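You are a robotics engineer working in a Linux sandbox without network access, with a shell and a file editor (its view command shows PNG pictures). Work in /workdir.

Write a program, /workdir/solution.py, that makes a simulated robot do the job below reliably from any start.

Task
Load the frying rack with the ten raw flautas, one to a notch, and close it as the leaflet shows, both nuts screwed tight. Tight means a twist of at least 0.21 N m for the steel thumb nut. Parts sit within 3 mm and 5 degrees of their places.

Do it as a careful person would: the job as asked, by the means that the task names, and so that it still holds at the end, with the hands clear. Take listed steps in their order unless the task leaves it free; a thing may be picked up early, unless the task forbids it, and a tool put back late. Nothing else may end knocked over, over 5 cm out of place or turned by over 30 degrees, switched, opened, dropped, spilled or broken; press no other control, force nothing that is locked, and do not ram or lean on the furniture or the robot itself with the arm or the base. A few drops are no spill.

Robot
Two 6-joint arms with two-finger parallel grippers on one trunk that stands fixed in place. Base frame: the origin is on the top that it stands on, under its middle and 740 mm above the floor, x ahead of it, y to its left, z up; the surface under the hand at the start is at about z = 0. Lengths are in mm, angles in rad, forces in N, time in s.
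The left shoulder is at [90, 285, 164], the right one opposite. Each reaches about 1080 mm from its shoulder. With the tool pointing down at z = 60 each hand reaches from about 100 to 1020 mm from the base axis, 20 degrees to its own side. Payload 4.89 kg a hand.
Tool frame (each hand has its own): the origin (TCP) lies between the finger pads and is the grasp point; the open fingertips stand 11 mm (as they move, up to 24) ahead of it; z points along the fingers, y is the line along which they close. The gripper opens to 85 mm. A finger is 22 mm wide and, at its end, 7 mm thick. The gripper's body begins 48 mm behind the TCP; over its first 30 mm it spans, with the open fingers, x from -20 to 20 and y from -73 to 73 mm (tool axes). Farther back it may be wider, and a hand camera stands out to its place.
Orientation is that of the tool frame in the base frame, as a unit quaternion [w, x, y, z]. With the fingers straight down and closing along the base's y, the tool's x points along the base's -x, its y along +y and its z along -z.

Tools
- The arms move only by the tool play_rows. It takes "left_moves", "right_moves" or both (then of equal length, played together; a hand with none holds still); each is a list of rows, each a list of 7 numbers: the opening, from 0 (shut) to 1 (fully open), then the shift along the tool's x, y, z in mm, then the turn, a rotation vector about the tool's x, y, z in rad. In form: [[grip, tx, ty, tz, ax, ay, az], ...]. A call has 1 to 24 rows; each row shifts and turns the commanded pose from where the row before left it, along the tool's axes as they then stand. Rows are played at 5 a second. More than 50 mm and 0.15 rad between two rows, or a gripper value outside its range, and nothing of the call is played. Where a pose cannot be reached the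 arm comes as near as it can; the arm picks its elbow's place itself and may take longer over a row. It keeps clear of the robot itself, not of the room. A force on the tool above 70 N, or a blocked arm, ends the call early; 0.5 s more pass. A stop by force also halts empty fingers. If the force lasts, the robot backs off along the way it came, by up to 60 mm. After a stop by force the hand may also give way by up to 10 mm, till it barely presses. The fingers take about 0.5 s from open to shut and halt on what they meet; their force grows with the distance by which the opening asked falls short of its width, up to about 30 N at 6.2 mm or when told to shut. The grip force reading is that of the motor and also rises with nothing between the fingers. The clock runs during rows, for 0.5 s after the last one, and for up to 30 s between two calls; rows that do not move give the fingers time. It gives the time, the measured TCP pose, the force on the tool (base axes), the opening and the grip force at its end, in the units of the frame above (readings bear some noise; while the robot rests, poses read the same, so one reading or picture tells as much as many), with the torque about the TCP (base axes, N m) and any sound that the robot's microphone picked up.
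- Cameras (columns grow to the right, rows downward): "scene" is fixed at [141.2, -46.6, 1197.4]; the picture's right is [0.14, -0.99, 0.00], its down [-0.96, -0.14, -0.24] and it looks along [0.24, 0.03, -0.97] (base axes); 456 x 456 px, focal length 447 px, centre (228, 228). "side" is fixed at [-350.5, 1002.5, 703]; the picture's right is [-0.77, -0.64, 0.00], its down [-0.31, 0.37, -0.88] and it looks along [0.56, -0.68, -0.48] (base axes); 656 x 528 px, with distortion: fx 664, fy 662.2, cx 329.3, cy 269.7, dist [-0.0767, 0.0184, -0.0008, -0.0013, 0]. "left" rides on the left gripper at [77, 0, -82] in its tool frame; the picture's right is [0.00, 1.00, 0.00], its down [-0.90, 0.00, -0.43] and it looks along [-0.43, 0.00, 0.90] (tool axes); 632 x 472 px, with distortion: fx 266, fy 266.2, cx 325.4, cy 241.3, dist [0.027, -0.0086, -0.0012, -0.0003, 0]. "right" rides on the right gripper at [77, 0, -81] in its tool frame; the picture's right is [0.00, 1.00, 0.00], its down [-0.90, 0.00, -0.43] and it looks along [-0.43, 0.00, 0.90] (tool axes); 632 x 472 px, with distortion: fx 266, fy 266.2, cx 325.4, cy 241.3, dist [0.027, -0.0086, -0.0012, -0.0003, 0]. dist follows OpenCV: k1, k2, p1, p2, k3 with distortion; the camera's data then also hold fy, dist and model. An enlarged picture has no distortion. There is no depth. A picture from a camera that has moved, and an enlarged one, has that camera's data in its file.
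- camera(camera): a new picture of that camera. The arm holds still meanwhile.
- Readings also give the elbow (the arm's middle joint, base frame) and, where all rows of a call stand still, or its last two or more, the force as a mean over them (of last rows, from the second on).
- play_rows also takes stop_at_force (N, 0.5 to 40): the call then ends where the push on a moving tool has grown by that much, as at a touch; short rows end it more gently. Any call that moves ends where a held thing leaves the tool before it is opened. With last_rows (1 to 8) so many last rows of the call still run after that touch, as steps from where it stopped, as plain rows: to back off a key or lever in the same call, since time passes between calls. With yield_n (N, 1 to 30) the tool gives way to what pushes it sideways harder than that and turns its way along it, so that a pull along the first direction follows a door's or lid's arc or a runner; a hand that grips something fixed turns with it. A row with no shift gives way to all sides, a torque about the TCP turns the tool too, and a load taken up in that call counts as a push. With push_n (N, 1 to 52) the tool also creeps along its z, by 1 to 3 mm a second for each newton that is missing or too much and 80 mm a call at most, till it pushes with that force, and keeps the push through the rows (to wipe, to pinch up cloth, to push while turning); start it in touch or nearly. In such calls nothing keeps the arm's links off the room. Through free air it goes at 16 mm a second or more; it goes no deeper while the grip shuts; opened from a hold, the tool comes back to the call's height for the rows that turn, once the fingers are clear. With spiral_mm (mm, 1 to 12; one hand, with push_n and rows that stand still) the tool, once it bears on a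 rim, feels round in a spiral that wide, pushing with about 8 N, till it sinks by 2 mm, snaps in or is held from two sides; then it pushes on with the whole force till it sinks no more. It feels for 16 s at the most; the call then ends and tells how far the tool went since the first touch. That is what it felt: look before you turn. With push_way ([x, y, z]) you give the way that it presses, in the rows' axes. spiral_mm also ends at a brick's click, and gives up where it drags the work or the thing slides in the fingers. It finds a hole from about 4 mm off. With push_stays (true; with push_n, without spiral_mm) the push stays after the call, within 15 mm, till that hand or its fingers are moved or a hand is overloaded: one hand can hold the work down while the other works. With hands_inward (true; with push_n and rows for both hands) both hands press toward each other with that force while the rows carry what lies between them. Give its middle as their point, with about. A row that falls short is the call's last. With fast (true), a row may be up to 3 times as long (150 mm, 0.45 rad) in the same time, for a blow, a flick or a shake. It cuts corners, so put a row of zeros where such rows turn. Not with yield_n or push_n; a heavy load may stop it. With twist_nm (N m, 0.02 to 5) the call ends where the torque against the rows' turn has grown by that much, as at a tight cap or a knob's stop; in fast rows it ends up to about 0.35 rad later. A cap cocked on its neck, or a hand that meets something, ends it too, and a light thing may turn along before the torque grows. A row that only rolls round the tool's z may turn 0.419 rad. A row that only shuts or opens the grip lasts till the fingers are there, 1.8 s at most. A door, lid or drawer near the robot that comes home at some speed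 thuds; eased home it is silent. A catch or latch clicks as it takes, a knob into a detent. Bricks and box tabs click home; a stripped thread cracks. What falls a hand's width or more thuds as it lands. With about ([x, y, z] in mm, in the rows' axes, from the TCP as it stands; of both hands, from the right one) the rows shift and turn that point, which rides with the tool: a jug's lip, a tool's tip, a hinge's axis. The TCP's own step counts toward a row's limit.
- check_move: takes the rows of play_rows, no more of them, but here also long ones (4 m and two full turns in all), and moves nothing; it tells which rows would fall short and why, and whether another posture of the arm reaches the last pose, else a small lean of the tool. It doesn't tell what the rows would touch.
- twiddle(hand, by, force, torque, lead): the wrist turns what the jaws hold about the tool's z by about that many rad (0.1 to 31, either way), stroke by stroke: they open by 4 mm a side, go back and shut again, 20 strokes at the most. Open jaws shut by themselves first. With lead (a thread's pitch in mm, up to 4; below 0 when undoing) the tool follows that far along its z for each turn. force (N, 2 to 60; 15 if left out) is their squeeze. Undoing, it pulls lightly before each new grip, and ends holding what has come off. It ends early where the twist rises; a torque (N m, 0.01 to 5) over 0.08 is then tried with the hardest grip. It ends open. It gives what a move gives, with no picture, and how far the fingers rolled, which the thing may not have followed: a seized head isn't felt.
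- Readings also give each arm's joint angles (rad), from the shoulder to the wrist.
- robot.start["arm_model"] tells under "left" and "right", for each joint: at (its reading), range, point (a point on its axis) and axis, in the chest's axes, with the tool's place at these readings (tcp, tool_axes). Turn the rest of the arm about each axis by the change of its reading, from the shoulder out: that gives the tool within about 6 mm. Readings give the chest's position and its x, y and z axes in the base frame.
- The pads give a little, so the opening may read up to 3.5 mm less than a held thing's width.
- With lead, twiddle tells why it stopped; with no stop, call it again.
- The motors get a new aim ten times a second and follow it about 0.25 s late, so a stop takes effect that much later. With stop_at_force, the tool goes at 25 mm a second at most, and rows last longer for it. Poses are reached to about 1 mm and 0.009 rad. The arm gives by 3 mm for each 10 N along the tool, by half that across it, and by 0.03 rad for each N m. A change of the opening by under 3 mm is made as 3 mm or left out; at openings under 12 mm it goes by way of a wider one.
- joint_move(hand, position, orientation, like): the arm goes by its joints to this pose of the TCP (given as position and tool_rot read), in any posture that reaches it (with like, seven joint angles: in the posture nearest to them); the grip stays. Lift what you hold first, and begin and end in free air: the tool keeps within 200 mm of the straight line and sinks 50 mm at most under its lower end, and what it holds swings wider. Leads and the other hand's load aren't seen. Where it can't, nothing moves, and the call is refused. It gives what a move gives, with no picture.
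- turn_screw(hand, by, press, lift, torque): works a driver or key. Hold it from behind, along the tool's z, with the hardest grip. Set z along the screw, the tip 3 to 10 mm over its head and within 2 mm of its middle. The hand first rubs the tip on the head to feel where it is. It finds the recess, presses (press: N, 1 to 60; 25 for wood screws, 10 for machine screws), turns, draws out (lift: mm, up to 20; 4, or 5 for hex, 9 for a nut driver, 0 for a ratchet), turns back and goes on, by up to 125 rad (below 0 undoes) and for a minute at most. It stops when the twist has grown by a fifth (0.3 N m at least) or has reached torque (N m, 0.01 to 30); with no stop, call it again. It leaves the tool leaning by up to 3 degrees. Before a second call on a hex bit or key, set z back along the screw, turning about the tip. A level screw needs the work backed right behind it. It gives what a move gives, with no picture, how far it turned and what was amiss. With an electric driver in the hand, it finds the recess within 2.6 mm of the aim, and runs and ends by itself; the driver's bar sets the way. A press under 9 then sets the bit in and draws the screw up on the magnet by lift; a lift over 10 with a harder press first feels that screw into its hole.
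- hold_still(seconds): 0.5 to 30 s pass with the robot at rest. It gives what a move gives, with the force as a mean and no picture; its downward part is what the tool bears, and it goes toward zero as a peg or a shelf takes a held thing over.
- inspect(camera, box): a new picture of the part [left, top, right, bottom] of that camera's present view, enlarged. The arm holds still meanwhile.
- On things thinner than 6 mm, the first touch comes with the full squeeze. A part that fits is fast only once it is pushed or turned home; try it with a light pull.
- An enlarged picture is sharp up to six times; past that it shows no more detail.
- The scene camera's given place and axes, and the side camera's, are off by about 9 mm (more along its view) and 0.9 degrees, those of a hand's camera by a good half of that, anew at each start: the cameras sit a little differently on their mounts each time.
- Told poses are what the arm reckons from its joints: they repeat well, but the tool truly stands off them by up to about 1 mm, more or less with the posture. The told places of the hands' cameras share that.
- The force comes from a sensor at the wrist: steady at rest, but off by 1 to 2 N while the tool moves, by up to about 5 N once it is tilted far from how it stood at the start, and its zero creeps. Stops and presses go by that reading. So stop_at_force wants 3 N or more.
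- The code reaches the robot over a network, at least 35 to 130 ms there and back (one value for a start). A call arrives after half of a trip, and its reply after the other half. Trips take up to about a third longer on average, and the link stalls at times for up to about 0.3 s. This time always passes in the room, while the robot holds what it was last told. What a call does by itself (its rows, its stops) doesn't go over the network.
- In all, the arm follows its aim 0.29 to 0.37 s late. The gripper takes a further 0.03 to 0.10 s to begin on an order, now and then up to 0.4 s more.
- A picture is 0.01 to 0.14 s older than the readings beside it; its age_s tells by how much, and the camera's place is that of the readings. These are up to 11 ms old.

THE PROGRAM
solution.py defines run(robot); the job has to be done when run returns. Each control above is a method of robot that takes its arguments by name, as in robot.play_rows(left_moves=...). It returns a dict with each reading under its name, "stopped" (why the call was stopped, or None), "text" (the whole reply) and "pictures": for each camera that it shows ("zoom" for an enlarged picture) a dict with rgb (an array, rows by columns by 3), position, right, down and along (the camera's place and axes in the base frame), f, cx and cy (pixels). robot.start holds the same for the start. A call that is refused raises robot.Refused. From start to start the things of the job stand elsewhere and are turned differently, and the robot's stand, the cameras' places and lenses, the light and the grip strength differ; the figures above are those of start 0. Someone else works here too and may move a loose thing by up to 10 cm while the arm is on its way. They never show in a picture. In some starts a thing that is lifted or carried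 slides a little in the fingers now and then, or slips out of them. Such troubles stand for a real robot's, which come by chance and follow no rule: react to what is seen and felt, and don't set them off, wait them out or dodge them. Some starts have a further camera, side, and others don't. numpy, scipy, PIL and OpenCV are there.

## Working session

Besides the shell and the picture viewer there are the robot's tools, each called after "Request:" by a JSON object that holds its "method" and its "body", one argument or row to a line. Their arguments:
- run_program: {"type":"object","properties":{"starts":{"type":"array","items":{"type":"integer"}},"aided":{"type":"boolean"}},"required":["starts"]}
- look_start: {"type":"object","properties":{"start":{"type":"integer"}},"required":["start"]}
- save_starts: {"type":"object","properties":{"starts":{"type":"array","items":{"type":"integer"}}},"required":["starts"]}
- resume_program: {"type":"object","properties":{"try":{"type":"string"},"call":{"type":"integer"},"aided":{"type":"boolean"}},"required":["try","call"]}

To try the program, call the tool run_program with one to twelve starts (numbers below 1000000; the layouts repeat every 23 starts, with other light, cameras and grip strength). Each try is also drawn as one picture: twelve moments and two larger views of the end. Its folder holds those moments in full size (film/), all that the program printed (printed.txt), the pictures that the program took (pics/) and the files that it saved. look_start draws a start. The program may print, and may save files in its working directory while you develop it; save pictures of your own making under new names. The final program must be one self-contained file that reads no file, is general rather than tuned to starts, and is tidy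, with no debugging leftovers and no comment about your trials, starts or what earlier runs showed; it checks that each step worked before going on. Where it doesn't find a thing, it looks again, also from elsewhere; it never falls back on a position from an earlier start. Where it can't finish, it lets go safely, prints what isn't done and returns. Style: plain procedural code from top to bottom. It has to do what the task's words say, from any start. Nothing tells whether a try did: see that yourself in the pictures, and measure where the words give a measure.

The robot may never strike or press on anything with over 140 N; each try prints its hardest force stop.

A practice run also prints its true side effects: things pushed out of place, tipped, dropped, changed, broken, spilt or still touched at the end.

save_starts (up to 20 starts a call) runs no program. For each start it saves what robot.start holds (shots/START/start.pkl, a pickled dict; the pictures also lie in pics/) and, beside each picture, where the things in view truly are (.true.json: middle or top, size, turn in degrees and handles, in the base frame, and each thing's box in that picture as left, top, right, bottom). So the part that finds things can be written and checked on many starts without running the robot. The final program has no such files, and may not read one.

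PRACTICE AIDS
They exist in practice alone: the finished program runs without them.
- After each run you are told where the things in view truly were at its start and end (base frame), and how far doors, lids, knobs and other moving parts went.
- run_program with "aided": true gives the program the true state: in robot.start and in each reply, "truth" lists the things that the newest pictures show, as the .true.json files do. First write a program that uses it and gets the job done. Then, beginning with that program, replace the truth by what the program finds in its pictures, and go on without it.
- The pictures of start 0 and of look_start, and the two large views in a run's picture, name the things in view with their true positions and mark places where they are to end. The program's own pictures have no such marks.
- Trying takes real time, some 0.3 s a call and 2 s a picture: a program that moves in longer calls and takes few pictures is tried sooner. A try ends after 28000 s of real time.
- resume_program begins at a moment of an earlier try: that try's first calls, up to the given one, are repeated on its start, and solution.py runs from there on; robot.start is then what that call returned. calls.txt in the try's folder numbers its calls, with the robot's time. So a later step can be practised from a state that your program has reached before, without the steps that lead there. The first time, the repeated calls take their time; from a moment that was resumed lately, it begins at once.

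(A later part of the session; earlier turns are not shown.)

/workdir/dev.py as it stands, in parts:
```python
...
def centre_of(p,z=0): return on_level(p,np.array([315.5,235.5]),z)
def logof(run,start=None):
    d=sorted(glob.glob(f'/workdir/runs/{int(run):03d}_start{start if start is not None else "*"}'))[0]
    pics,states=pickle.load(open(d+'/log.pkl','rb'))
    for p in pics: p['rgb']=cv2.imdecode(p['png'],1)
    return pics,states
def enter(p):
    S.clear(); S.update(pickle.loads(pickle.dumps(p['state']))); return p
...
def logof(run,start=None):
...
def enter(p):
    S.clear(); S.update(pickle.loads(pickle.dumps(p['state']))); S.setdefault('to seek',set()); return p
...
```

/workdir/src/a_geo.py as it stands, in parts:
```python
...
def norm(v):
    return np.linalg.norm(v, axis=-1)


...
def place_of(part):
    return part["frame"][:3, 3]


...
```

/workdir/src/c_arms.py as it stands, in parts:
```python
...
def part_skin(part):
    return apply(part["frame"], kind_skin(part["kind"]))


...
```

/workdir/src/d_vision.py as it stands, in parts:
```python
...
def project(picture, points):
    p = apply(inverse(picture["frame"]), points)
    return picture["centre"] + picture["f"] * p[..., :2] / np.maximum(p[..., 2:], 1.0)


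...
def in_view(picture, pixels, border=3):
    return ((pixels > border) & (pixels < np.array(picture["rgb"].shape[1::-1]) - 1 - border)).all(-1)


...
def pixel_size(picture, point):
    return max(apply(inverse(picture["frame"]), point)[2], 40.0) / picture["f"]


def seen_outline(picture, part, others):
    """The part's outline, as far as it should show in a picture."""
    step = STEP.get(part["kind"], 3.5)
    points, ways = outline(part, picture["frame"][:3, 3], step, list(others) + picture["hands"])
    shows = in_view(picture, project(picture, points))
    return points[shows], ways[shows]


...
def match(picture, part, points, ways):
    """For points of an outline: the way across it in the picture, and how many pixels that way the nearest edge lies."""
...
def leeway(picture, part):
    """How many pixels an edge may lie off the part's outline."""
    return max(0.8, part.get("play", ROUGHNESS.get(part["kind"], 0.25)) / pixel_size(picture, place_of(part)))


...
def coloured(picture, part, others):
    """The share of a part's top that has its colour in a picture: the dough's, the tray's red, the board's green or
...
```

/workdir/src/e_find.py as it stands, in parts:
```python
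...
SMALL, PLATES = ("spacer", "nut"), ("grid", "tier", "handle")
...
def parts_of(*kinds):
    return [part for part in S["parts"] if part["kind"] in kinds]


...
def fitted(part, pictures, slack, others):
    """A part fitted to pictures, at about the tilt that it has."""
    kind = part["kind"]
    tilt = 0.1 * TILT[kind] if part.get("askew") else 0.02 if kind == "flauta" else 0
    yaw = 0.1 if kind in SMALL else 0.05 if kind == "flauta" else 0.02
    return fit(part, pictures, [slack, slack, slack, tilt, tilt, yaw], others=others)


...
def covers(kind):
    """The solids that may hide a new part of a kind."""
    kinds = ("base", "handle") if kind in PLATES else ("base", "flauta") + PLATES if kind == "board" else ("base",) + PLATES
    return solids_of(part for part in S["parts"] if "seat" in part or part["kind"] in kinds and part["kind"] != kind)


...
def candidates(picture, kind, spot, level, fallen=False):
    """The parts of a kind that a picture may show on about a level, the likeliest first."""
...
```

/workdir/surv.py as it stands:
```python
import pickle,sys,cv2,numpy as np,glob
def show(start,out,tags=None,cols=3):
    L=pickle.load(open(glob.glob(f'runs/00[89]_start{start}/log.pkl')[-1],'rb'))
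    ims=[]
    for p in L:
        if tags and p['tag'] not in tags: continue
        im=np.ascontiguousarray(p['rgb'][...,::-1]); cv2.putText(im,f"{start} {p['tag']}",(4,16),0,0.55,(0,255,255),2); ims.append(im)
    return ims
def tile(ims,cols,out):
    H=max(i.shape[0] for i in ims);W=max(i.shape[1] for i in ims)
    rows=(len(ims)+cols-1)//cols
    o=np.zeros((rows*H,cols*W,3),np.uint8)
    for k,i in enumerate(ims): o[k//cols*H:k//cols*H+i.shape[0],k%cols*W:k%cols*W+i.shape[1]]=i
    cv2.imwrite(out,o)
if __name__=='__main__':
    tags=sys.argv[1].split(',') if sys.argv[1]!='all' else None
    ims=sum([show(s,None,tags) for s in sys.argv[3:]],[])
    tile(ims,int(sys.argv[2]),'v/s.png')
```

```bash
cd /workdir; sed -n 330,620p src/f_job.py; cat hooks.py stress.py /tmp/mC.py /tmp/mB.py dev.py resm.py
```

```text
    for _, goal, turned, drop in itertools.islice(best_first(options, room), 30):
        if reachable(shift(z=120) @ goal, goal):
            return turned, drop
    return None


def over_seat(part, seat, rise, aside=(0.0, 0.0)):
    """The tool frame that has the part so far above its seat, and aside along x and y."""
    return shift(*aside, rise) @ S["rack"]["frame"] @ seat @ inverse(part["in hand"])


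def height_over(seat):
    return place_of(S["held"])[2] - apply(S["rack"]["frame"], seat[:3, 3])[2]


def slide_down(seat, rises, rest):
    """Lowers the held part along the posts, through these rises, till it bears at about the rise rest. Where it
    catches, it is rubbed to and fro under a light push, each time along another line."""
    def bears():
        return reading("force")[2] - hanging[2] > 2

    part, hanging, aside, strokes = S["held"], reading("force"), np.zeros(2), 0
    for rise in rises:
        while feel(over_seat(part, seat, rise, aside), 3, step=2.0) or bears():
            caught, first = height_over(seat), strokes
            while strokes == first or bears():
                strokes += 1
                if caught < rest + (0 if strokes < 5 else 6 if strokes < 13 else 25 if part["kind"] == "spacer" else 12):
                    return
                if strokes > 16:
                    raise Setback("the %s catches on a post" % part["kind"])
                way = (1.7 + 0.1 * strokes) * np.array([np.cos(2.4 * strokes), np.sin(2.4 * strokes)])
                play([over_seat(part, seat, caught - 1.5, aside + np.sin(phase) * way)
                      for phase in np.arange(11) * np.pi / 5])
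            aside += 0.12 * (reading("force") - hanging)[:2]
    if rises[-1] > rest:
        feel(over_seat(part, seat, rest - 3, aside), 3, step=1.0)


def put_in(seat, drop):
    """Lowers the held part onto its seat in the rack, or to drop above it, and lets it go."""
    part = S["held"]
    kind, underside = part["kind"], apply(seat, kind_skin(part["kind"]))[:, 2].min()
    high, low = POST_TOP + 40 - underside, 24 if kind == "flauta" else POST_TOP + 10 - underside
    part["tries"] += 1
    part["bound for"] = seat
    travel(over_seat(part, seat, high))
    for rise, slack, margin in ((high, 2.0, 90), (low, 0.8, 50)):
        if rise == low and feel(over_seat(part, seat, low), 4):
            raise Setback("the %s met something above the rack" % kind)
        picture = shoot(part_skin(part), margin)
        follow_rack(picture, slack, kind != "flauta")
        if not look_in_hand(picture) and rise == low:
            raise Setback("the %s doesn't show between the fingers" % kind)
    S["rack is"] = "known"
    move(over_seat(part, seat, low - 3))
    if kind == "flauta":
        feel(over_seat(part, seat, 0), 3, step=2.0)
        if height_over(seat) > 9:
            raise Setback("the flauta didn't go into its notch")
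    else:
        rest = THREAD_START if kind == "nut" else drop
        last = rest if drop > 3 else rest + 4
        stops = np.array([POST_TOP - 2, POST_TOP - 6, SEAM + 3, SEAM - 1.5, SEAM - 5]) - underside
        slide_down(seat, [*stops[stops > last + 1], last], rest)
    if kind != "nut":
        let_go()
    S["held"] = None
    count_as_seated(part)
    if kind != "nut":
        move(over_seat(part, seat, max(low + 25, 70)))


def count_as_seated(part):
    """Takes a part to be on the seat that it was bound for, till a look tells otherwise."""
    seat = part.pop("bound for")
    part.update(seat=seat, frame=S["rack"]["frame"] @ seat, placings=part.get("placings", 0) + 1, askew=False)
    if part["kind"] != "nut":
        S["to confirm"] = [other for other in parts_of(part["kind"]) if "seat" in other and (
            other is part or part["kind"] == "flauta" and abs(other["seat"][2, 3] - seat[2, 3]) < 1)]


def confirm():
    """Sees that the parts just placed sit on their seats, from up to three sides; one that doesn't is loose again."""
    kind = S["to confirm"][0]["kind"]
    points = np.concatenate([part_skin(part) for part in S["to confirm"]])
    for twist in (None, 0.0, 0.9):
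        picture = shoot(points, 50) if twist is None else look_at(points.mean(0), 280, 130, twist)
        if picture:
            follow_rack(picture, 1.5, False)
            found = [fitted(part, [picture], 1.5 if twist is None else 3.5, solids_but(part)) for part in S["to confirm"]]
            astray = [(part, seen) for part, seen in zip(S["to confirm"], found) if not sits(part, seen)]
            S["to confirm"] = [part for part, _ in astray]
        if not S["to confirm"]:
            return
    S["to confirm"] = []
    for part, seen in astray:
        del part["seat"]
        part.update(frame=seen["frame"], askew=True)
        if seen["likeness"] < LEAST_LIKENESS[kind] - 0.1:
            forget(part)
    raise Setback("a %s isn't on its seat" % kind)


def sits(part, seen):
    """Whether a part is seen where it counts as seated. Notches and posts leave it play in one direction at most."""
    along, across, up = abs((inverse(part["frame"]) @ seen["frame"])[:3, 3])
    return (seen["likeness"] > LEAST_LIKENESS[part["kind"]] - 0.2 and along < 1.8 + 0.6 * part["placings"]
            and across < 5 and up < 3.5)


def twiddle(by):
    """Turns the nut between the fingers by so many rad, or till it is tight. Gives whether the twist got there."""
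    reply = call("twiddle", hand=S["hand"], by=by, force=15, torque=TWIST, lead=np.copysign(PITCH_OF_THREAD, by))
    S["opening"][S["hand"]], S["aim"][S["hand"]] = float(reading("width")), tool()
    return "torque" in (reply["stopped"] or "")


def screw_on(nut):
    """Gives the nut that was last put on a post some turns. It is tight once the twist is reached on its seat."""
    if "rise" in nut:
        over = over_seat(nut, nut["seat"], 70)
        if norm(tool()[:3, 3] - over[:3, 3]) > 15:
            travel(over)
        set_opening(WIDTH["nut"] + SPARE["nut"])
        picture = shoot(part_skin(nut), 60)
        follow_rack(picture, 1.0, True)
        lifted = dict(nut, frame=shift(z=nut["rise"]) @ nut["frame"])
        seen = fit(lifted, [picture], [0.7, 0.7, 2.5, 0, 0, 0], others=solids_but(nut))
        if seen["likeness"] < 0.35:
            forget(nut)
            raise Setback("the nut isn't on its post")
        nut["rise"] = place_of(seen)[2] - place_of(nut)[2]
        if nut["stopped"] and nut["rise"] < 2.5:
            nut["tight"] = True
            return
        grip = seen["frame"] @ inverse(nut["in hand"])
        move(shift(z=25) @ grip)
        if feel(grip, 4, step=3.5):
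            raise Setback("the fingers met something beside the nut")
        if nut["stopped"]:
            twiddle(-6)
    nut.update(rise=nut.get("rise", THREAD_START), stopped=False)
    before = tool()[2, 3]
    nut["stopped"] = twiddle(25)
    nut["rise"] = max(nut["rise"] + tool()[2, 3] - before, 0)
    move(over_seat(nut, nut["seat"], 70))


# ---------------------------------------------------------------- the job

def leaflet():
    """What goes into the rack, in its order: the kind of each part and its seat in the rack's frame. The notches are
    filled from the right, so that no flauta is carried over the others."""
    def flautas(z):
        return [("flauta", flat(x, 0, z, np.pi / 2)) for x in NOTCHES[::1 if S["rack"]["frame"][1, 0] > 0 else -1]]

    def pair(kind, z):
        return [(kind, shift(x, 0, z)) for x in (-POST, POST)]

    return (flautas(25.5) + pair("spacer", 28.5) + [("tier", shift(z=43.5))] + flautas(63.5) + pair("spacer", 66.5)
            + [("grid", shift(z=81.5)), ("handle", shift(z=89.5))] + pair("nut", 108.5))


def steps_left():
    done = [part["seat"][:3, 3] for part in S["parts"] if "seat" in part and part.get("tight", part["kind"] != "nut")]
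    return [(kind, seat) for kind, seat in leaflet() if not any(norm(seat[:3, 3] - place) < 1 for place in done)]


def work_on(kind, seat):
    """Does what comes next on the way to getting a part of this kind onto its seat."""
    if S["rack is"] == "lost":
        if S["held"] and kind in PLATES:
            set_down()
        find_rack()
    if S["to confirm"]:
        return confirm()
    for nut in parts_of("nut"):
        if "seat" in nut and not nut.get("tight"):
            return screw_on(nut)
    if not S["held"]:
        if kind in S["to seek"] or not loose(kind):
            search(SMALL if kind in SMALL else PLATES if kind in PLATES else [kind], [kind], True)
        if not loose(kind):
            raise GiveUp("no %s is to be found" % kind)
        in_the_way = [part for part in loose(kind) if distance(SHAPES["base"][0], apply(
            inverse(S["rack"]["frame"]), part_skin(part) * [1, 1, 0])).min() < 8]
        take(in_the_way or loose(kind))
    choice = S["held"]["tries"] < 3 and choose_seat(seat)
    if choice:
        put_in(*choice)
    else:
        set_down()


def back_off():
    """Takes the hand out of whatever it was doing. A part that was lost right over its seat may well be on it."""
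    part = S["held"]
    over_it = part and "bound for" in part and norm((S["rack"]["frame"] @ part["bound for"] - part["frame"])[:2, 3]) < 6
    if part and not holds(part):
        S["held"] = None
        if over_it:
            part.update(rise=THREAD_START, stopped=False)
            count_as_seated(part)
        else:
            forget(part)
    elif part and part["tries"] == 2:
        S["rack is"] = "lost"
    ways_out = [raised(aim(), 190), aim() @ shift(z=-70)][::1 if over_it else -1] if aim()[2, 3] < 190 else []
    for T in itertools.islice(filter(passes, ways_out), 1):
        play(route([T], 15.0))


def set_up(robot):
    start = robot.start
    rack = dict(kind="base", frame=shift(340, 20))
    S.update(robot=robot, reading=start, hand="right", held=None, parts=[], rack=rack, aim={}, floor={},
             opening={hand: FULL_OPENING for hand in SIDE}, mount={hand: np.eye(4) for hand in SIDE},
             shoulders={hand: np.add(start["arm_model"][hand]["point"][0], start["chest position"]) for hand in SIDE})
    S["to confirm"], S["to seek"], S["rack is"] = [], set(), "lost"
    S["lens"] = {hand: start["pictures"][hand] for hand in SIDE}
    S["last seen"] = {kind: np.array([380.0, -330] if kind not in SMALL else [190.0, -330]) for kind in COUNT}
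    S["last seen"]["flauta"] = np.array([360.0, 290])


def survey():
    """Calibrates both cameras and finds all parts."""
    use("right")
    find_rack()
    if missing("base"):
        S["parts"].append(S["rack"])
    calibrate()
    search(PLATES, PLATES, False)
    find_under(loose(*PLATES), "tray")
    search(SMALL, SMALL, False)
    use("left")
    calibrate()
    search(["flauta"], ["flauta"], False)
    find_under(loose("flauta"), "board")
    S["homes"] = [dict(part) for part in loose("flauta", *PLATES)]
    S["rack is"] = "known"


def load_and_close():
    attempts, setbacks, troubled = [], [], False
    while steps_left():
        step = len(steps_left())
        attempts.append(step)
        S["setbacks"] = setbacks.count(step)
        if attempts.count(step) > 20:
            raise GiveUp("a %s wouldn't go into its place" % steps_left()[0][0])
        try:
            if troubled:
                back_off()
            troubled = False
            if "homes" not in S:
                survey()
            work_on(*steps_left()[0])
        except Setback as setback:
            print("Trying again:", setback)
            setbacks.append(step)
            troubled = True


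def stand_clear():
    """Puts down what is still held and takes both hands aside."""
    try:
        back_off()
        if S["held"]:
            set_down()
        use("left")
        use("right")
    except (GiveUp, Setback) as why:
        print("The hands aren't clear:", why)


def run(robot):
    set_up(robot)
    try:
        load_and_close()
        print("The rack is loaded and closed, and both nuts are tight.")
    except GiveUp as why:
        print("Stopped, as %s. Not yet in place: %s." % (why, ", ".join(kind for kind, _ in steps_left())))
    stand_clear()
# ======== development hooks (not part of the final program)
import base64, pickle, time, traceback, zlib
np.set_printoptions(precision=2, suppress=True, linewidth=200)
DEV = dict(calls=0, pics=[], states={}, depth=0, log=open("log.txt", "w"), t0=time.time())
def say(*a):
    print("[%d t=%.0f w=%.0f]" % (DEV["calls"], S.get("reading", {}).get("t", 0), time.time() - DEV["t0"]), "  " * DEV["depth"], *a, file=DEV["log"], flush=True)
def brief(v):
    if isinstance(v, dict) and "kind" in v:
        F = v["frame"]
        return "%s%s yaw%.1f z%s L%.2f" % (v["kind"], F[:3, 3].round(1), np.degrees(heading(F)), F[:3, 2].round(3), v.get("likeness", 0))
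    if isinstance(v, dict) and "rgb" in v: return "pic%s" % v.get("n")
    if isinstance(v, np.ndarray) and v.shape == (4, 4):
        lean, yaw = lean_and_yaw(v)
        return "T%s yaw%.2f lean%s" % (v[:3, 3].round(1), yaw, lean[:2].round(3)) if v[2, 2] < 0 else "F%s" % v[:3, 3].round(1)
    if isinstance(v, (list, tuple)): return "[" + ", ".join(brief(x) for x in v[:3]) + ("..%d" % len(v) if len(v) > 3 else "") + "]"
    if callable(v): return "fn"
    if isinstance(v, (float, np.floating)): return "%.2f" % v
    return str(v)[:60]
def logged(name, after=None, enter=True):
    inner = globals()[name]
    def wrapper(*a, **k):
        if enter: say(name, *map(brief, a))
        DEV["depth"] += 1
        try:
            r = inner(*a, **k)
        except Exception as e:
            DEV["depth"] -= 1; say(name, "raised", type(e).__name__, e); raise
        DEV["depth"] -= 1
        if after: say(name, "->", after(r, *a))
        return r
    globals()[name] = wrapper
def snapshot():
    return pickle.loads(pickle.dumps({k: v for k, v in S.items() if k not in ("robot", "reading", "lens")}))
_call, _shoot, _fill, _run, _fit, _likeness = call, shoot, work_on, run, fit, likeness
DEV["fits"] = []
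def fit(*a, **k):
    r = _fit(*a, **k); DEV["fits"] = DEV["fits"][-3:] + [r]; return r
def likeness(picture, part, *a):
    r = _likeness(picture, part, *a)
    if "play" in part: DEV["L"] = r
    return r
def call(name, **k):
    DEV["calls"] += 1
    if DEV["calls"] > DEV.get("limit", 1600): raise RuntimeError("call limit")
    r = _call(name, **k)
    if name in ("twiddle",) or "spiral_mm" in k or "push_n" in k: say(name, {a: b for a, b in k.items() if "moves" not in a and a != "hand"}, {a: b for a, b in r.items() if not a.startswith(("left_", "right_", "chest")) and a not in ("text", "t", "pictures")}, tool()[:3, 3], reading("force"), reading("wrist_torque"), reading("width"))
    elif r.get("stopped"): "changed by as much" in r["stopped"] or say("STOP", r["stopped"][:200], tool()[:3, 3], reading("force"))
    for key in r:
        if "fall short" in key and DEV.get("verbose"): say(r[key][-170:])
        if "sound" in key or "hear" in key: say("SOUND", key, r[key])
    return r
def shoot(*a):
    p = _shoot(*a); p["n"] = len(DEV["pics"])
    DEV["pics"].append(dict({k: p[k] for k in ("tool", "frame", "f", "centre", "hands", "n")}, png=cv2.imencode(".png", p["rgb"])[1], state=snapshot(), call=DEV["calls"], width=float(reading("width"))))
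    return p
def work_on(kind, seat, *a):
    DEV["states"][DEV["calls"]] = snapshot(); say("==== FILL", kind, seat[:3, 3])
    _fill(kind, seat, *a)
state = lambda r, *a: "%s at %s F%s M%s w%.1f g%.1f" % (r, tool()[:3, 3].round(1), reading("force"), reading("wrist_torque"), reading("width"), reading("grip_force"))
logged("find_rack", lambda r: brief(S["rack"]))
logged("calibrate", lambda r: "%s %s %s" % (S["mount"][S["hand"]][:3, 3], 1000 * rotvec(S["mount"][S["hand"]]), brief(S["rack"])))
logged("look_at", lambda r, *a: "%s %s" % (brief(r), a[0]), False)
logged("candidates", lambda r, p, k, s, l, *a: "%s %s: %s" % (k, l, " ".join("%s%.2f" % (place_of(q).round(), q["likeness"]) for q in sorted(r, key=lambda q: -q["likeness"])[:12])), False)
logged("choose_grip", lambda r, *a: S["hand"] + " " + brief(r), False)
_note = note
def note(part, *a):
    k = len(DEV["pics"]); r = _note(part, *a)
    if len(DEV["pics"]) > k: say("note", brief(part), "->", r, [brief(f) for f in DEV["fits"][-2:]])
    return r
logged("refit", lambda r, part, pics, s: "%s %s %s" % (r, brief(pics), brief(part)), False)
logged("follow_rack", lambda r, p, *s: "%s %s L%.2f" % (brief(p), brief(S["rack"])[:-19], DEV["L"]), False)
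logged("look_in_hand", lambda r, p: "%s %s %s rot%s kept %.2f slid %.2f %s" % (r, brief(p), S["held"]["in hand"][:3, 3], (1000 * S["held"]["in hand"][:3, 2]).round(), DEV["fits"][-2]["likeness"], DEV["fits"][-1]["likeness"], (inverse(tool()) @ DEV["fits"][-1]["frame"])[:3, 3]), False)
logged("choose_seat", lambda r, *a: brief(r), False)
logged("feel", lambda r, *a: "%s err%s" % (state(r), tool()[:3, 3] - a[0][:3, 3]), False)
logged("set_opening", lambda r, *a: "%s %s" % (a[0], state(r)), False)
logged("sits", lambda r, p, s: "%s %s L%.2f %s" % (r, p["kind"], s["likeness"], (inverse(p["frame"]) @ s["frame"])[:3, 3]), False)
logged("screw_on", lambda r, n: "rise %.1f stopped %s tight %s L%.2f" % (n["rise"], n["stopped"], n.get("tight"), DEV["fits"][-1]["likeness"]), False)
logged("slide_down", lambda r, seat, *a: "height %.1f" % height_over(seat), False)
_play = play
def play(frames, **k):
    r = _play(frames, **k)
    if len(frames) == 11 and not k and norm(frames[0][:3, 3] - frames[-1][:3, 3]) < 0.01: say("rub", state(r), tool()[:3, 3] - frames[-1][:3, 3])
    return r
logged("travel", lambda r, g: brief(g), False)
for _n in ("drag", "set_down", "back_off", "forget", "put_in"): logged(_n)
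def run(robot):
    try:
        main(robot) if "main" in globals() else _run(robot)
    except Exception:
        say(traceback.format_exc()); print(traceback.format_exc()[-600:])
    for part in S["parts"]: say("END", brief(part), "seated" if "seat" in part else "")
    DEV["states"][DEV["calls"]] = snapshot()
    pickle.dump((DEV["pics"], DEV["states"]), open("log.pkl", "wb"))
def resume(robot, packed):
    S.update(pickle.loads(zlib.decompress(base64.b64decode(packed))), robot=robot, reading=robot.start)
    S["lens"] = {h: dict(rgb=np.zeros((472, 632, 3)), f=266.0, cx=325.4, cy=241.3) for h in SIDE}
# dev only: lets parts fall on the way to the rack, to practise the recovery
def stress(robot, chance, steps, skip=(), low=0.4):
    global travel, screw_on, leaflet, search, move
    rng, _travel, _move, done = np.random.default_rng(int(robot.start["pictures"]["left"]["rgb"].sum())), travel, move, {}
    def drop(why):
        part = S["held"]
        say("DROP", brief(part), why)
        opening = S["opening"][S["hand"]]
        set_opening(part["width"] + 8); set_opening(opening); play([])
    def plan():
        key = len(steps_left())
        if key not in done:
            done[key] = ("low" if rng.random() < low else "way") if rng.random() < chance[S["held"]["kind"]] else None
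        return key
    def move(*stations):
        part = S["held"]
        if part and "bound for" not in part and len(stations) == 2 and norm(stations[0][:3, 3] - aim()[:3, 3] - [0, 0, 12]) < 0.1 and done[plan()] == "low":
            done[plan()] = None
            _move(stations[0], stations[0] @ shift(z=-33))
            drop("low")
        _move(*stations)
    def travel(goal):
        part = S["held"]
        if part and "bound for" in part and norm((S["rack"]["frame"] @ part["bound for"] - goal @ part["in hand"])[:2, 3]) < 1 and done[plan()] == "way":
            done[plan()] = None
            way = path(raised(aim(), goal[2, 3] - 15), shift(z=-15) @ goal, 10.0)
            share = rng.uniform(0.05, 1)
            _travel(way[int(share * len(way))])
            drop("share %.2f" % share)
        _travel(goal)
    def screw_on(nut):
        twiddle(3); nut["tight"] = True; move(over_seat(nut, nut["seat"], 70))
    _leaflet, _search = leaflet, search
    leaflet = lambda: [s for s in _leaflet()[:steps] if s[0] not in skip]
    search = lambda kinds, *a: None if kinds[0] in skip else _search(kinds, *a)
def main(robot):
    DEV["limit"] = 850
    stress(robot, dict(flauta=0, spacer=0.1, nut=1, tier=1, grid=1, handle=1), 99, ("flauta",), 0.4); _run(robot)
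def main(robot):
    DEV["limit"] = 1200
    stress(robot, dict(flauta=0, spacer=0.6, nut=0.9, tier=1, grid=1, handle=1), 99, (), 0.45); _run(robot)
"""offline helpers: exec the modules, load pictures, draw overlays"""
import glob,pickle,sys,time
for f in sorted(glob.glob('/workdir/src/[a-y]_*.py')): exec(compile(open(f).read(),f,'exec'))
from surv import tile
np.set_printoptions(precision=2,suppress=True,linewidth=170)
def raw(p,c=np.zeros(6)):
    T=np.eye(4); T[:3,:3]=Rotation.from_matrix(np.stack([p['right'],p['down'],p['along']],1)).as_matrix(); T[:3,3]=p['position']
    return (dict(rgb=p['rgb'],frame=T@shift(*c[:3])@turn(*c[3:]),f=p['f'],centre=np.array([p['cx'],p['cy']])-0.5,hands=[],tag=p.get('tag')))
def survey_pics(start):
    return {p['tag']:p for p in pickle.load(open(sorted(glob.glob(f'/workdir/runs/00[89]_start{start}/log.pkl'))[-1],'rb'))}
def overlay(pic,parts,others=(),gamma=0.7,show=None,text='',scale=1):
    im=np.ascontiguousarray((255*(pic['rgb'][...,::-1]/255.)**gamma).astype(np.uint8))
    if scale!=1: im=cv2.resize(im,None,fx=scale,fy=scale,interpolation=cv2.INTER_CUBIC)
    P=lambda q: tuple(int(round(v)) for v in (q+0.5)*scale-0.5)
    if show:
        for q in edges(pic,dict(parts[0],kind=show) if parts else dict(kind=show,frame=shift(*centre_of(pic))))['pixels']: u,v=P(q); im[min(v,im.shape[0]-1),min(u,im.shape[1]-1)]=(255,255,0)
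    for part in parts:
        pts,w=seen_outline(pic,part,others)
        if not len(pts): continue
        m=match(pic,part,pts,w)[1]; ok=abs(m)<1.7*leeway(pic,part)
        for q,o in zip(project(pic,pts),ok): cv2.circle(im,P(q),1,(0,255,0) if o else (255,0,255),-1)
        cv2.putText(im,f"{part['kind'][:3]} {likeness(pic,part,others):.2f}",P(project(pic,part['frame'][:3,3])+[12,-12]),0,0.45,(0,255,255),1)
    cv2.putText(im,text,(4,16),0,0.55,(0,255,255),2)
    return im
def pose(part):
    F=part['frame']; return f"{part['kind']} {F[:3,3].round(1)} yaw {np.degrees(heading(F)):.1f} z-axis {F[:3,2].round(2)} like {part.get('likeness',0):.2f}"
def calibrated(s,run='010'):
    r,LOG=pickle.load(open(f'/workdir/runs/{run}_start{s}/log.pkl','rb')); cal=pickle.load(open(f'/workdir/v/cal{s}.pkl','rb'))
    out=[]
    for p in LOG:
        x=cal[p['hand']]; out.append(dict(p,frame=p['tool']@CAMERA@shift(*x[:3])@turn(*x[3:6])))
    return dict(r,frame=flat(*cal['right'][6:10])),out
def centre_of(p,z=0): return on_level(p,np.array([315.5,235.5]),z)
def logof(run,start=None):
    d=sorted(glob.glob(f'/workdir/runs/{int(run):03d}_start{start if start is not None else "*"}'))[0]
    pics,states=pickle.load(open(d+'/log.pkl','rb'))
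    for p in pics: p['rgb']=cv2.imdecode(p['png'],1)
    return pics,states
def enter(p):
    S.clear(); S.update(pickle.loads(pickle.dumps(p['state']))); return p
def ortho(p,F,u0,u1,v0,v1,res,grid=10,gamma=0.8):
    """rectify onto the x-y plane of frame F (x to the right, y up)"""
    X,Y=np.meshgrid(np.arange(u0,u1,res),np.arange(v1,v0,-res))
    uv=project(p,apply(F,np.stack([X,Y,0*X],-1).reshape(-1,3))).reshape(*X.shape,2).astype(np.float32)
    im=cv2.remap(np.ascontiguousarray((255*(p['rgb'][...,::-1]/255.)**gamma).astype(np.uint8)),uv[...,0],uv[...,1],cv2.INTER_CUBIC)
    for x in np.arange(np.ceil(u0/grid)*grid,u1,grid):
        for y in np.arange(np.ceil(v0/grid)*grid,v1,grid): cv2.circle(im,(int(round((x-u0)/res)),int(round((v1-y)/res))),1,(0,255,0),-1)
        if round(x/grid)%2==0: cv2.putText(im,'%d'%x,(int((x-u0)/res)-8,12),0,0.4,(0,255,255),1)
    for y in np.arange(np.ceil(v0/grid)*grid,v1,grid):
        if round(y/grid)%2==0: cv2.putText(im,'%d'%y,(0,int((v1-y)/res)+4),0,0.4,(0,255,255),1)
    return im
class Lazy:
    """the pictures of a try, loaded one at a time"""
    def __init__(self,d): self.d=d; self.n=len(glob.glob(d+'/[0-9]*.pkl'))
    def __len__(self): return self.n
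    def __getitem__(self,i):
        if isinstance(i,slice): return (self[k] for k in range(*i.indices(self.n)))
        if i>=self.n: raise IndexError
        p=pickle.load(open(f'{self.d}/{i%self.n}.pkl','rb')); p['rgb']=cv2.imdecode(p.pop('png'),1); return p
def logof(run,start=None):
    import os
    d=sorted(glob.glob(f'/workdir/runs/{int(run):03d}_start{start if start is not None else "*"}'))[0]
    c='/tmp/cache/'+d.split('/')[-1]
    if not os.path.exists(c+'/states.pkl'):
        os.makedirs(c,exist_ok=True); pics,states=pickle.load(open(d+'/log.pkl','rb'))
        for i,p in enumerate(pics): pickle.dump(p,open(f'{c}/{i}.pkl','wb'))
        pickle.dump(states,open(c+'/states.pkl','wb')); del pics
    return Lazy(c),pickle.load(open(c+'/states.pkl','rb'))
def enter(p):
    S.clear(); S.update(pickle.loads(pickle.dumps(p['state']))); S.setdefault('to seek',set()); return p
def add_board(x,y,yaw): S['parts'].append(dict(kind='board',frame=flat(x,y,0,np.radians(yaw))))
"""resm.py go.py run:start:call ...: builds solution.py that resumes with whichever saved state fits robot.start"""
import sys,pickle,glob,base64,zlib,subprocess,os
import numpy as np
table=[]
for arg in sys.argv[2:]:
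    run,start,call=arg.split(':')
    d=glob.glob(f'/workdir/runs/{int(run):03d}_start{start}')[0]
    c='/tmp/cache/'+d.split('/')[-1]+'/states.pkl'
    states=pickle.load(open(c,'rb')) if os.path.exists(c) else pickle.load(open(d+'/log.pkl','rb'))[1]
    st=states[int(call)]; st.setdefault('homes',[]); st.setdefault('setbacks',0); st.setdefault('to seek',set())
    table.append((st['aim'][st['hand']][:3,3].round(1).tolist(),st['hand'],int(call),base64.b64encode(zlib.compress(pickle.dumps(st))).decode()))
    print(arg,table[-1][:3],st['to seek'],len(st['homes']),[(p['kind'],p['frame'][:3,3].round()) for p in st['parts'] if 'seat' not in p and p['kind'] in('tier','grid','handle')])
open('/tmp/resume.py','w').write(open(sys.argv[1]).read()+f'''
def main(robot):
    spot, hand, n, packed = min({table!r}, key=lambda e: norm(np.array(robot.start[e[1] + "_position"]) - e[0]))
    resume(robot, packed)
    DEV["calls"] = n
    DEV["limit"] = n + 110
    go()
''')
subprocess.run(['python3','/workdir/build.py','hooks.py','/tmp/resume.py'],cwd='/workdir')
```

```bash
cd /workdir; cat show.py lg.sh br.sh; ls runs | tail -12; grep -n "pic11[3-9]\|pic8[01]\|pic7[89]" runs/032_start177/log.txt | cut -c1-260; python3 show.py 32 177 3 80 81 115 116 117 114
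```

```text
"""show.py run start cols n n n...  -> v/s.png with the state AFTER each picture (next picture's state) overlaid; suffix r = raw"""
exec(open('/workdir/dev.py').read())
run,start,cols,*ns=sys.argv[1:]
pics,states=logof(run,start); ims=[]
for n in ns:
    p=pics[int(n.rstrip('r'))]; enter(p)
    if n.endswith('r'): ims.append(overlay(p,[],text=n)); continue
    im=None; parts=[q for q in S['parts'] if in_view(p,project(p,place_of(q)),-150)]
    im=overlay(p,[],text=n)
    for q in parts:
        oth=solids_but(q); pts,w=seen_outline(p,q,oth)
        if len(pts)<3: continue
        ok=abs(match(p,q,pts,w)[1])<1.7*leeway(p,q)
        for uv,o in zip(project(p,pts),ok): cv2.circle(im,tuple(int(round(v)) for v in uv),1,(0,255,0) if o else (255,0,255),-1)
    ims.append(im)
tile(ims,int(cols),'v/s.png')
#!/bin/bash
# lg.sh run start [from to]
f=$(ls -d /workdir/runs/$(printf %03d $1)_start$2)/log.txt
sed -E 's/ t=[0-9]+ w=[0-9]+\] +/] /; s/ +/ /g; s/\[ /[/g; s/ z\[0\. 0\. 1\.\]//g' $f | cut -c1-${W:-190} | sed -n "${3:-1},${4:-\$}p"
#!/bin/bash
# br.sh run start fromcall tocall
W=${W:-185} ./lg.sh $1 $2 | awk -v a=$3 -v b=$4 '{n=substr($1,2)+0} n>=a&&n<=b' | grep -vE "${X:-travel|sits -> True|follow_rack|look_at|back_off|put_in F|choose_seat}" | sed -E 's/ M\[[^]]*\]//; s/ err\[[^]]*\]//; s/ kept .*//'
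028_start164
028_start165
028_start166
028_start167
029_start164
030_start166
031_start166
032_start173
032_start175
032_start177
032_start190
033_start177
347:[438 t=620 w=995]  look_at -> pic78 [ 480.   -345.22    0.  ]
350:[442 t=625 w=1003]  look_at -> pic79 [ 475.33 -345.71   17.91]
355:[447 t=631 w=1012]  refit -> True [pic80] handle[ 475.9 -347.    19.3] yaw-89.1 z[-1.   -0.02 -0.05] L0.61
357:[449 t=635 w=1017]  refit -> False [pic80, pic81] handle[ 475.9 -347.    19.3] yaw-89.1 z[-1.   -0.02 -0.05] L0.61
499:[631 t=938 w=1530]  refit -> True [pic112, pic113] nut[199.4  15.2  13. ] yaw179.9 z[ 0.  1. -0.] L0.72
504:[636 t=947 w=1543]    look_in_hand -> True pic114 [ 0.39 -0.07 18.17] rot[877.  -0. 481.] kept 0.81 slid 0.80 [ 0.45 -0.07 18.09]
513:[649 t=971 w=1589]  refit -> True [pic115] nut[225.3  -9.5  13.6] yaw-0.3 z[-0.01 -1.    0.  ] L0.47
515:[651 t=976 w=1595]  refit -> False [pic115, pic116] nut[225.3  -9.5  13.6] yaw-0.3 z[-0.01 -1.    0.  ] L0.47
520:[657 t=980 w=1600]  look_at -> pic117 [225.26  -9.49   0.  ]
524:[661 t=988 w=1614]  look_at -> pic118 [235.23 -24.18  10.72]
527:[665 t=993 w=1621]  look_at -> pic119 [223.26 -12.47  17.53]
```

View /workdir/v/s.png

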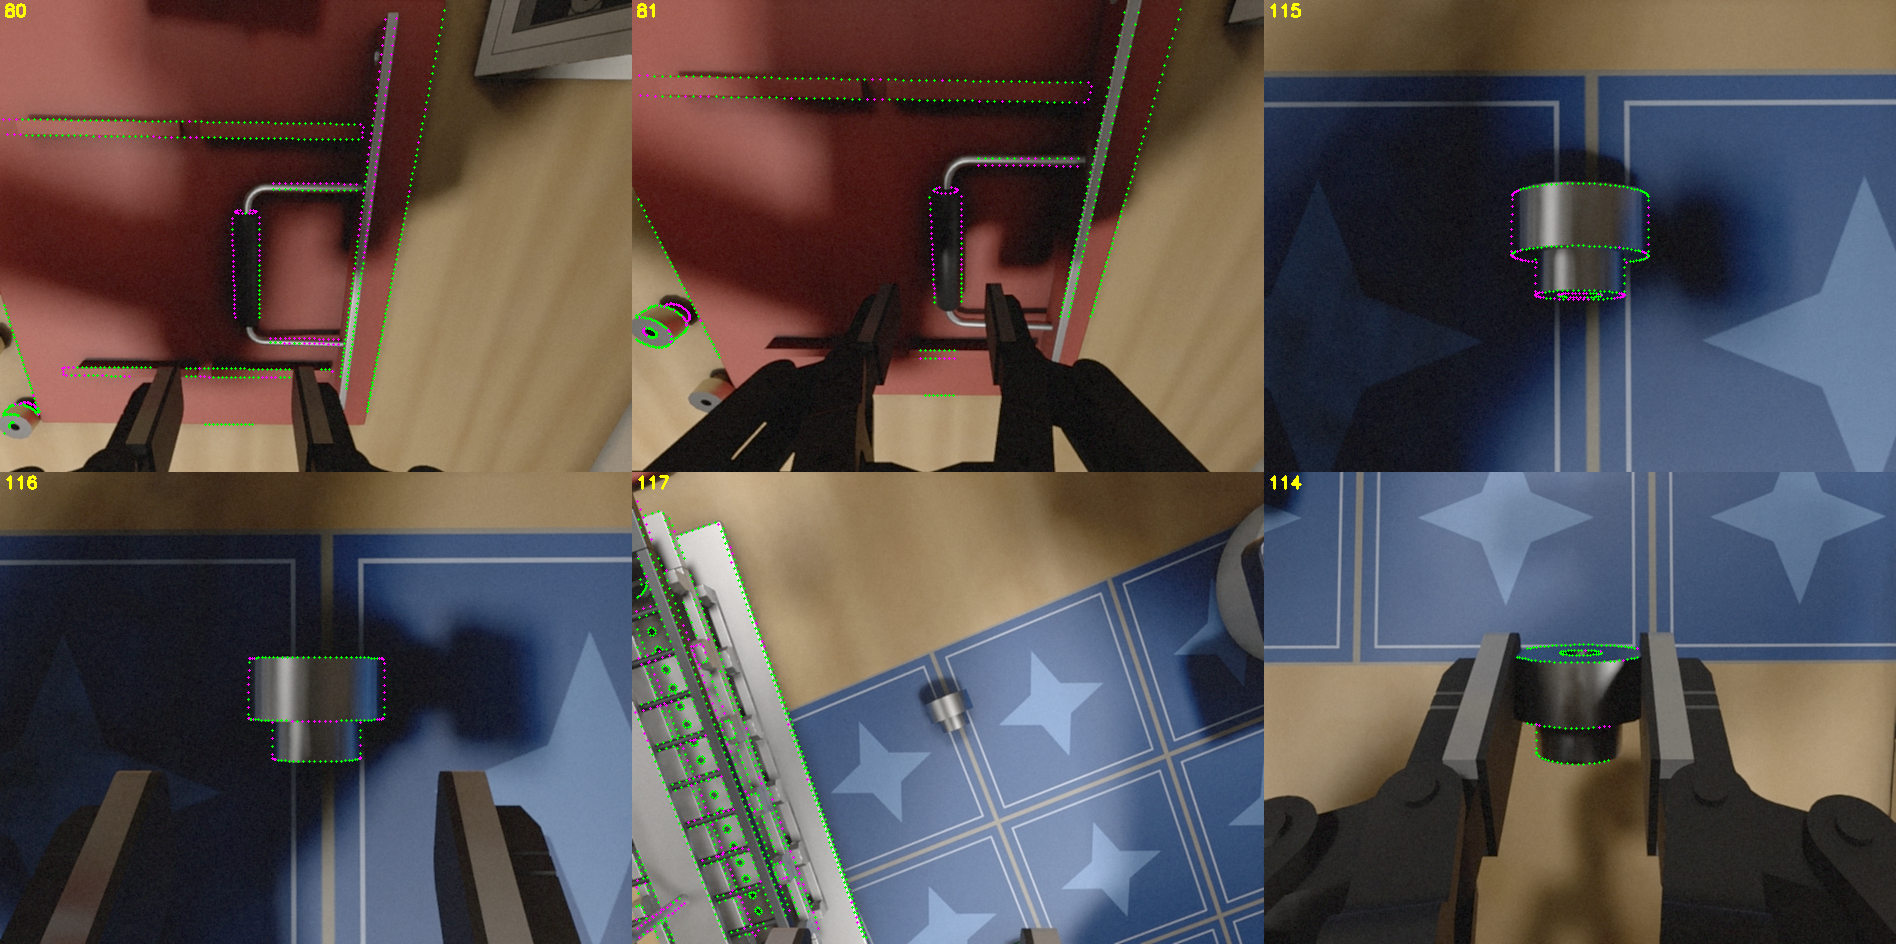

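```bash
cd /workdir; X="travel|sits -> True|follow_rack|back_off|put_in F|choose_seat" ./br.sh 32 177 644 720 | cut -c1-330 | head -50
```

```text
[644] ==== FILL nut [-122. 0. 108.5]
[645] set_opening -> 42 None at [225.1 33.6 90.5] F[0.5 0.4 -0.1] w42.0 g0.0
[646] choose_grip -> right [nut[225.4 -9.3 13. ] yaw-0.3 z[-0.01 -1. 0. ] L0.72, T[225.4 -0.6 29.1] yaw1.57 lean[-0.5 0. ], 27]
[649] refit -> True [pic115] nut[225.3 -9.5 13.6] yaw-0.3 z[-0.01 -1. 0. ] L0.47
[650] feel -> False at [226.1 21.4 68.2] F[0.4 0.6 0.8] w42.0 g0.1
[651] refit -> False [pic115, pic116] nut[225.3 -9.5 13.6] yaw-0.3 z[-0.01 -1. 0. ] L0.47
[651] forget nut[225.3 -9.5 13.6] yaw-0.3 z[-0.01 -1. 0. ] L0.47
[653] ==== FILL nut [-122. 0. 108.5]
[657] look_at -> pic117 [225.26 -9.49 0. ]
[657] candidates -> nut 0: [235. -24. 13.]0.48 [236. -2. 14.]0.44 [227. -1. 15.]0.33 [341. -47. 22.]0.32 [228. -13. 15.]0.30 [344. 60. 66.]0.29 [111. 53. 15.]0.27 [225. -13. 15.]0.26
[657] look_at -> None [235.23 -24.18 10.72]
[661] look_at -> pic118 [235.23 -24.18 10.72]
[661] note nut[235.2 -24.2 10.7] yaw0.6 z[1. 0.01 0. ] L0.51 -> False ['nut[231. -13.3 4.3] yaw-39.8 z[0.96 0.11 0.26] L0.20', 'nut[226.7 -13.8 3.4] yaw18.0 z[0.81 0.06 0.58] L0.13']
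[665] look_at -> pic119 [223.26 -12.47 17.53]
[665] note nut[223.3 -12.5 17.5] yaw85.7 z[1. -0.02 0.01] L0.43 -> False ['nut[226. -13.1 12.2] yaw-3.6 z[0.48 -0.05 0.87] L0.23', 'nut[226. -12.8 12.6] yaw11.9 z[0.49 -0.09 0.87] L0.21
[665] candidates -> nut 70: [223. -12. 15.]0.36 [228. -13. 15.]0.31 [228. -13. 15.]0.30 [236. -5. 13.]0.29 [223. 22. 14.]0.29 [126. 61. 14.]0.26
[669] look_at -> pic120 [126.82 68.1 16.1 ]
[671] look_at -> None [126.82 68.1 16.1 ]
[677] look_at -> pic121 [126.82 68.1 16.1 ]
[677] note nut[126.8 68.1 16.1] yaw21.0 z[0.01 -0.98 -0.18] L0.48 -> False ['nut[130.3 70.2 27.7] yaw-4.3 z[0. -1. 0.03] L0.09', 'nut[121.9 64.1 8.7] yaw2.2 z[-0. -1. -0.01] L0.19']
[681] look_at -> pic122 [90. -124.49 0. ]
[681] candidates -> nut 0: [94. 59. 13.]0.44 [-58. -155. 14.]0.34 [-58. -147. 14.]0.33 [89. 67. 14.]0.30 [-30. -31. 14.]0.29 [-30. -31. 14.]0.29 [1. -20. 14.]0.29 [33. 2. 14.]0.27
[685] look_at -> pic123 [94.25 58.76 12.79]
[686] look_at -> None [94.25 58.76 12.79]
[691] look_at -> pic124 [94.25 58.76 12.79]
[691] note nut[94.3 58.8 12.8] yaw179.6 z[-1. 0.01 0. ] L0.44 -> False ['nut[109.1 56.4 6.4] yaw-80.8 z[-1. 0.08 -0.05] L0.30', 'nut[99.3 57. 10.6] yaw44.4 z[-0.98 0. -0.22] L0.26']
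[691] look_at -> None [-57.69 -156.11 13.91]
[693] look_at -> None [-57.69 -156.11 13.91]
[693] look_at -> None [-57.69 -156.11 13.91]
[693] candidates -> nut 70: [-57. -155. 15.]0.33 [-59. -148. 12.]0.30 [1. -20. 14.]0.28 [33. 2. 13.]0.27
[699] look_at -> pic125 [90. 105.51 0. ]
[699] candidates -> nut 0: [225. -9. 13.]0.50 [10. 68. 14.]0.31 [17. 61. 14.]0.28 [52. 288. 12.]0.26 [218. -12. 13.]0.25
[699] candidates -> nut 70: [129. -24. 15.]0.36 [204. 84. 16.]0.35 [228. 6. 13.]0.33 [236. 65. 13.]0.30 [227. 16. 13.]0.30 [203. -24. 15.]0.29 [18. 61. 15.]0.28 [53. 285. 13.]0.27 [87. 
[703] look_at -> pic126 [203.99 83.22 17.62]
[703] note nut[204. 83.2 17.6] yaw-153.9 z[0. -0.98 0.2 ] L0.48 -> False ['nut[205.3 88.2 10.5] yaw-79.0 z[-0.12 -0.58 0.8 ] L0.11', 'nut[200.2 81.3 10.8] yaw-41.8 z[0. -0.97 0.23] L0.0
[709] look_at -> pic127 [225.26 -9.49 0. ]
[709] candidates -> nut 0: [134. 84. 14.]0.46 [227. -9. 14.]0.45 [218. 87. 14.]0.42 [244. 84. 14.]0.40 [89. 84. 13.]0.39 [225. -8. 14.]0.39 [226. -8. 15.]0.39 [202. 84. 14.]0.37 [224. 2
[713] look_at -> pic128 [128.64 72.34 18.14]
[715] look_at -> None [128.64 72.34 18.14]
```

```bash
cd /workdir; grep -h "refit ->" runs/02[5-9]*/log.txt runs/03*/log.txt | sed -E 's/.*refit -> (True|False) \[([^]]*)\] ([a-z]+)\[.* z\[([^]]*)\] L([0-9.]+)/\1 \3 \5 \2 | \4/' | awk '{n=($5=="|")?1:2; k=$2" "n" "$1; c[k]++; if($1=="True"){v[k]=v[k]" "$3}} END{for(k in c) print k, c[k], v[k]}' | sort | python3 -c "
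import sys,numpy as np
for l in sys.stdin:
    w=l.split(); v=np.array(w[4:],float)
    print(w[:4], np.percentile(v,[0,5,25,50]).round(2) if len(v) else '')
"; nproc; free -g
```

```text
['flauta', '1', 'False', '1'] 
['flauta', '1', 'True', '193'] [0.65 0.69 0.78 0.87]
['flauta', '2', 'False', '3'] 
['flauta', '2', 'True', '189'] [0.57 0.63 0.74 0.79]
['grid', '1', 'True', '16'] [0.56 0.56 0.64 0.66]
['grid', '2', 'True', '16'] [0.51 0.53 0.61 0.64]
['handle', '1', 'False', '3'] 
['handle', '1', 'True', '28'] [0.55 0.56 0.63 0.69]
['handle', '2', 'False', '2'] 
['handle', '2', 'True', '26'] [0.44 0.46 0.56 0.6 ]
['nut', '1', 'True', '37'] [0.47 0.74 0.86 0.89]
['nut', '2', 'False', '1'] 
['nut', '2', 'True', '36'] [0.68 0.75 0.82 0.86]
['spacer', '1', 'False', '1'] 
['spacer', '1', 'True', '65'] [0.65 0.78 0.9  0.95]
['spacer', '2', 'False', '3'] 
['spacer', '2', 'True', '62'] [0.56 0.69 0.78 0.88]
['tier', '1', 'True', '23'] [0.66 0.68 0.72 0.76]
['tier', '2', 'True', '23'] [0.56 0.6  0.68 0.71]
2
               total        used        free      shared  buff/cache   available
Mem:               3           0           3           0           0           3
Swap:              0           0           0
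```

```bash
cd /workdir; cat > /tmp/t9.py <<'EOF'
exec(open('/workdir/dev.py').read())
_old=likeness
def new(picture, part, others=()):
    points, ways = seen_outline(picture, part, others)
    if len(points) < 12:
        return 0.0
    across, miss = match(picture, part, points, ways)
    allowed = np.full(len(points), leeway(picture, part))
    if part["kind"] in SMALL:
        side = abs(ways @ part["frame"][:3, 2]) > 0.99
        inward = np.sign(miss) * ((project(picture, place_of(part)) - project(picture, points)) * across).sum(1) > 0
        allowed[side & inward] = max(allowed[0], LE / pixel_size(picture, place_of(part)))
    shown = np.exp(-(miss / allowed / 1.7) ** 2)
    length = norm(project(picture, points + ways) - project(picture, points))
    angles = np.arange(8) * np.pi / 8
    weights = length * (np.stack([np.cos(angles), np.sin(angles)], 1) @ across.T) ** 6
    worst = min((weights @ shown + 0.5 * length.mean()) / (weights.sum(1) + length.mean()))
    return float(np.sqrt(worst * (length @ shown) / length.sum()))
LE=1.5
pics,states=logof(32,177)
true=[q for q in pics[116]['state']['parts'] if q['kind']=='nut' and norm(place_of(q)-[225,-9,13])<5][0]
for n in range(115,150):
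    p=enter(pics[n])
    if not in_view(p,project(p,place_of(true)),30): continue
    f=fitted(true,[p],1.5,[])
    print(n,'px %.2f'%pixel_size(p,place_of(true)),place_of(f),'old %.2f new %.2f col %.2f'%(_old(p,f),new(p,f),coloured(p,f,[])))
for n in (117,122,125,127):
    p=enter(pics[n]); spot=centre_of(p)
    p['known']=[q for q in parts_of("base","flauta",*PLATES) if in_view(p,project(p,part_skin(q))).any()]
    for q in candidates(p,'nut',spot,0,True)[:8]:
        print(n,place_of(q).round(),q['frame'][:3,2].round(1),'old %.2f new %.2f col %.2f'%(q['likeness'],new(p,q,covers('nut')),coloured(p,q,[])))
EOF
python3 /tmp/t9.py
```

```text
115 px 0.20 [225.26  -9.48  13.61] old 0.47 new 0.55 col 1.00
116 px 0.20 [224.1   -9.41  13.84] old 0.62 new 0.73 col 0.88
117 px 0.61 [225.05  -9.37  13.81] old 0.63 new 0.63 col 1.00
118 px 0.26 [225.39  -9.12  13.57] old 0.80 new 0.80 col 1.00
119 px 0.27 [225.1   -9.24  13.93] old 0.84 new 0.84 col 1.00
127 px 0.61 [224.79  -9.36  12.98] old 0.55 new 0.56 col 1.00
130 px 0.26 [225.45  -9.37  13.51] old 0.68 new 0.74 col 0.96
132 px 0.26 [225.19  -9.21  13.53] old 0.79 new 0.80 col 1.00
135 px 0.26 [225.34  -9.58  13.93] old 0.82 new 0.82 col 1.00
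136 px 0.26 [225.38  -8.95  13.73] old 0.74 new 0.74 col 1.00
137 px 0.26 [225.14  -9.5   13.59] old 0.77 new 0.83 col 0.97
139 px 0.27 [225.3   -9.66  14.01] old 0.70 new 0.70 col 1.00
140 px 0.26 [224.89  -9.39  12.79] old 0.49 new 0.61 col 1.00
117 [235. -24.  13.] [1. 0. 0.] old 0.48 new 0.54 col 0.33
117 [349.  46.  21.] [-1.   0.1  0. ] old 0.36 new 0.36 col 1.00
117 [215. -17.  14.] [-1. -0.  0.] old 0.34 new 0.34 col 0.39
117 [343. -20.  25.] [ 0.8 -0.2  0.5] old 0.33 new 0.33 col 1.00
117 [227.  -1.  15.] [0.8 0.2 0.5] old 0.32 new 0.33 col 0.94
117 [223.  -7.  14.] [-1. -0.  0.] old 0.32 new 0.40 col 0.94
117 [342. -19.  26.] [ 1. -0.  0.] old 0.31 new 0.31 col 1.00
117 [228. -13.  15.] [0.9 0.  0.5] old 0.30 new 0.31 col 0.94
122 [94. 60. 13.] [-1.  0.  0.] old 0.36 new 0.41 col 0.18
122 [ -58. -155.   14.] [-0. -1.  0.] old 0.34 new 0.34 col 1.00
122 [ -58. -147.   14.] [-0.1  1.   0. ] old 0.33 new 0.34 col 1.00
122 [89. 67. 14.] [-0.   0.9  0.5] old 0.30 new 0.31 col 0.28
122 [-30. -31.  14.] [0.2 1.  0. ] old 0.29 new 0.29 col 1.00
122 [  1. -20.  14.] [-0.   0.9  0.5] old 0.29 new 0.29 col 1.00
125 [225.  -9.  13.] [-0. -1.  0.] old 0.50 new 0.53 col 1.00
125 [115. -30.  14.] [ 0.  -0.9  0.5] old 0.41 new 0.42 col 0.28
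125 [101.  90.  14.] [-1. -0.  0.] old 0.39 new 0.39 col 0.24
125 [100. -30.  15.] [-0.  -0.9  0.5] old 0.39 new 0.40 col 0.22
125 [108. 240.  14.] [ 1. -0.  0.] old 0.34 new 0.37 col 0.27
125 [92. 66. 15.] [-0. -1.  0.] old 0.31 new 0.31 col 0.27
125 [236.  68.  14.] [ 0. -1.  0.] old 0.30 new 0.30 col 0.97
125 [17. 60. 13.] [-0.1 -1.   0. ] old 0.29 new 0.30 col 1.00
127 [225.  -8.  14.] [0. 0. 1.] old 0.40 new 0.40 col 0.84
127 [94. 80. 13.] [0. 1. 0.] old 0.39 new 0.39 col 0.03
127 [110.  57.  14.] [-0.9  0.   0.5] old 0.38 new 0.39 col 0.28
127 [228. -10.  15.] [0.8 0.2 0.5] old 0.38 new 0.40 col 1.00
127 [133.  80.  13.] [0. 1. 0.] old 0.37 new 0.37 col 0.03
127 [224.  20.  14.] [1. 0. 0.] old 0.36 new 0.40 col 0.36
127 [117.  57.  15.] [-0.9  0.   0.5] old 0.36 new 0.36 col 0.22
127 [157.  72.  14.] [-0. -1.  0.] old 0.36 new 0.36 col 0.42
```

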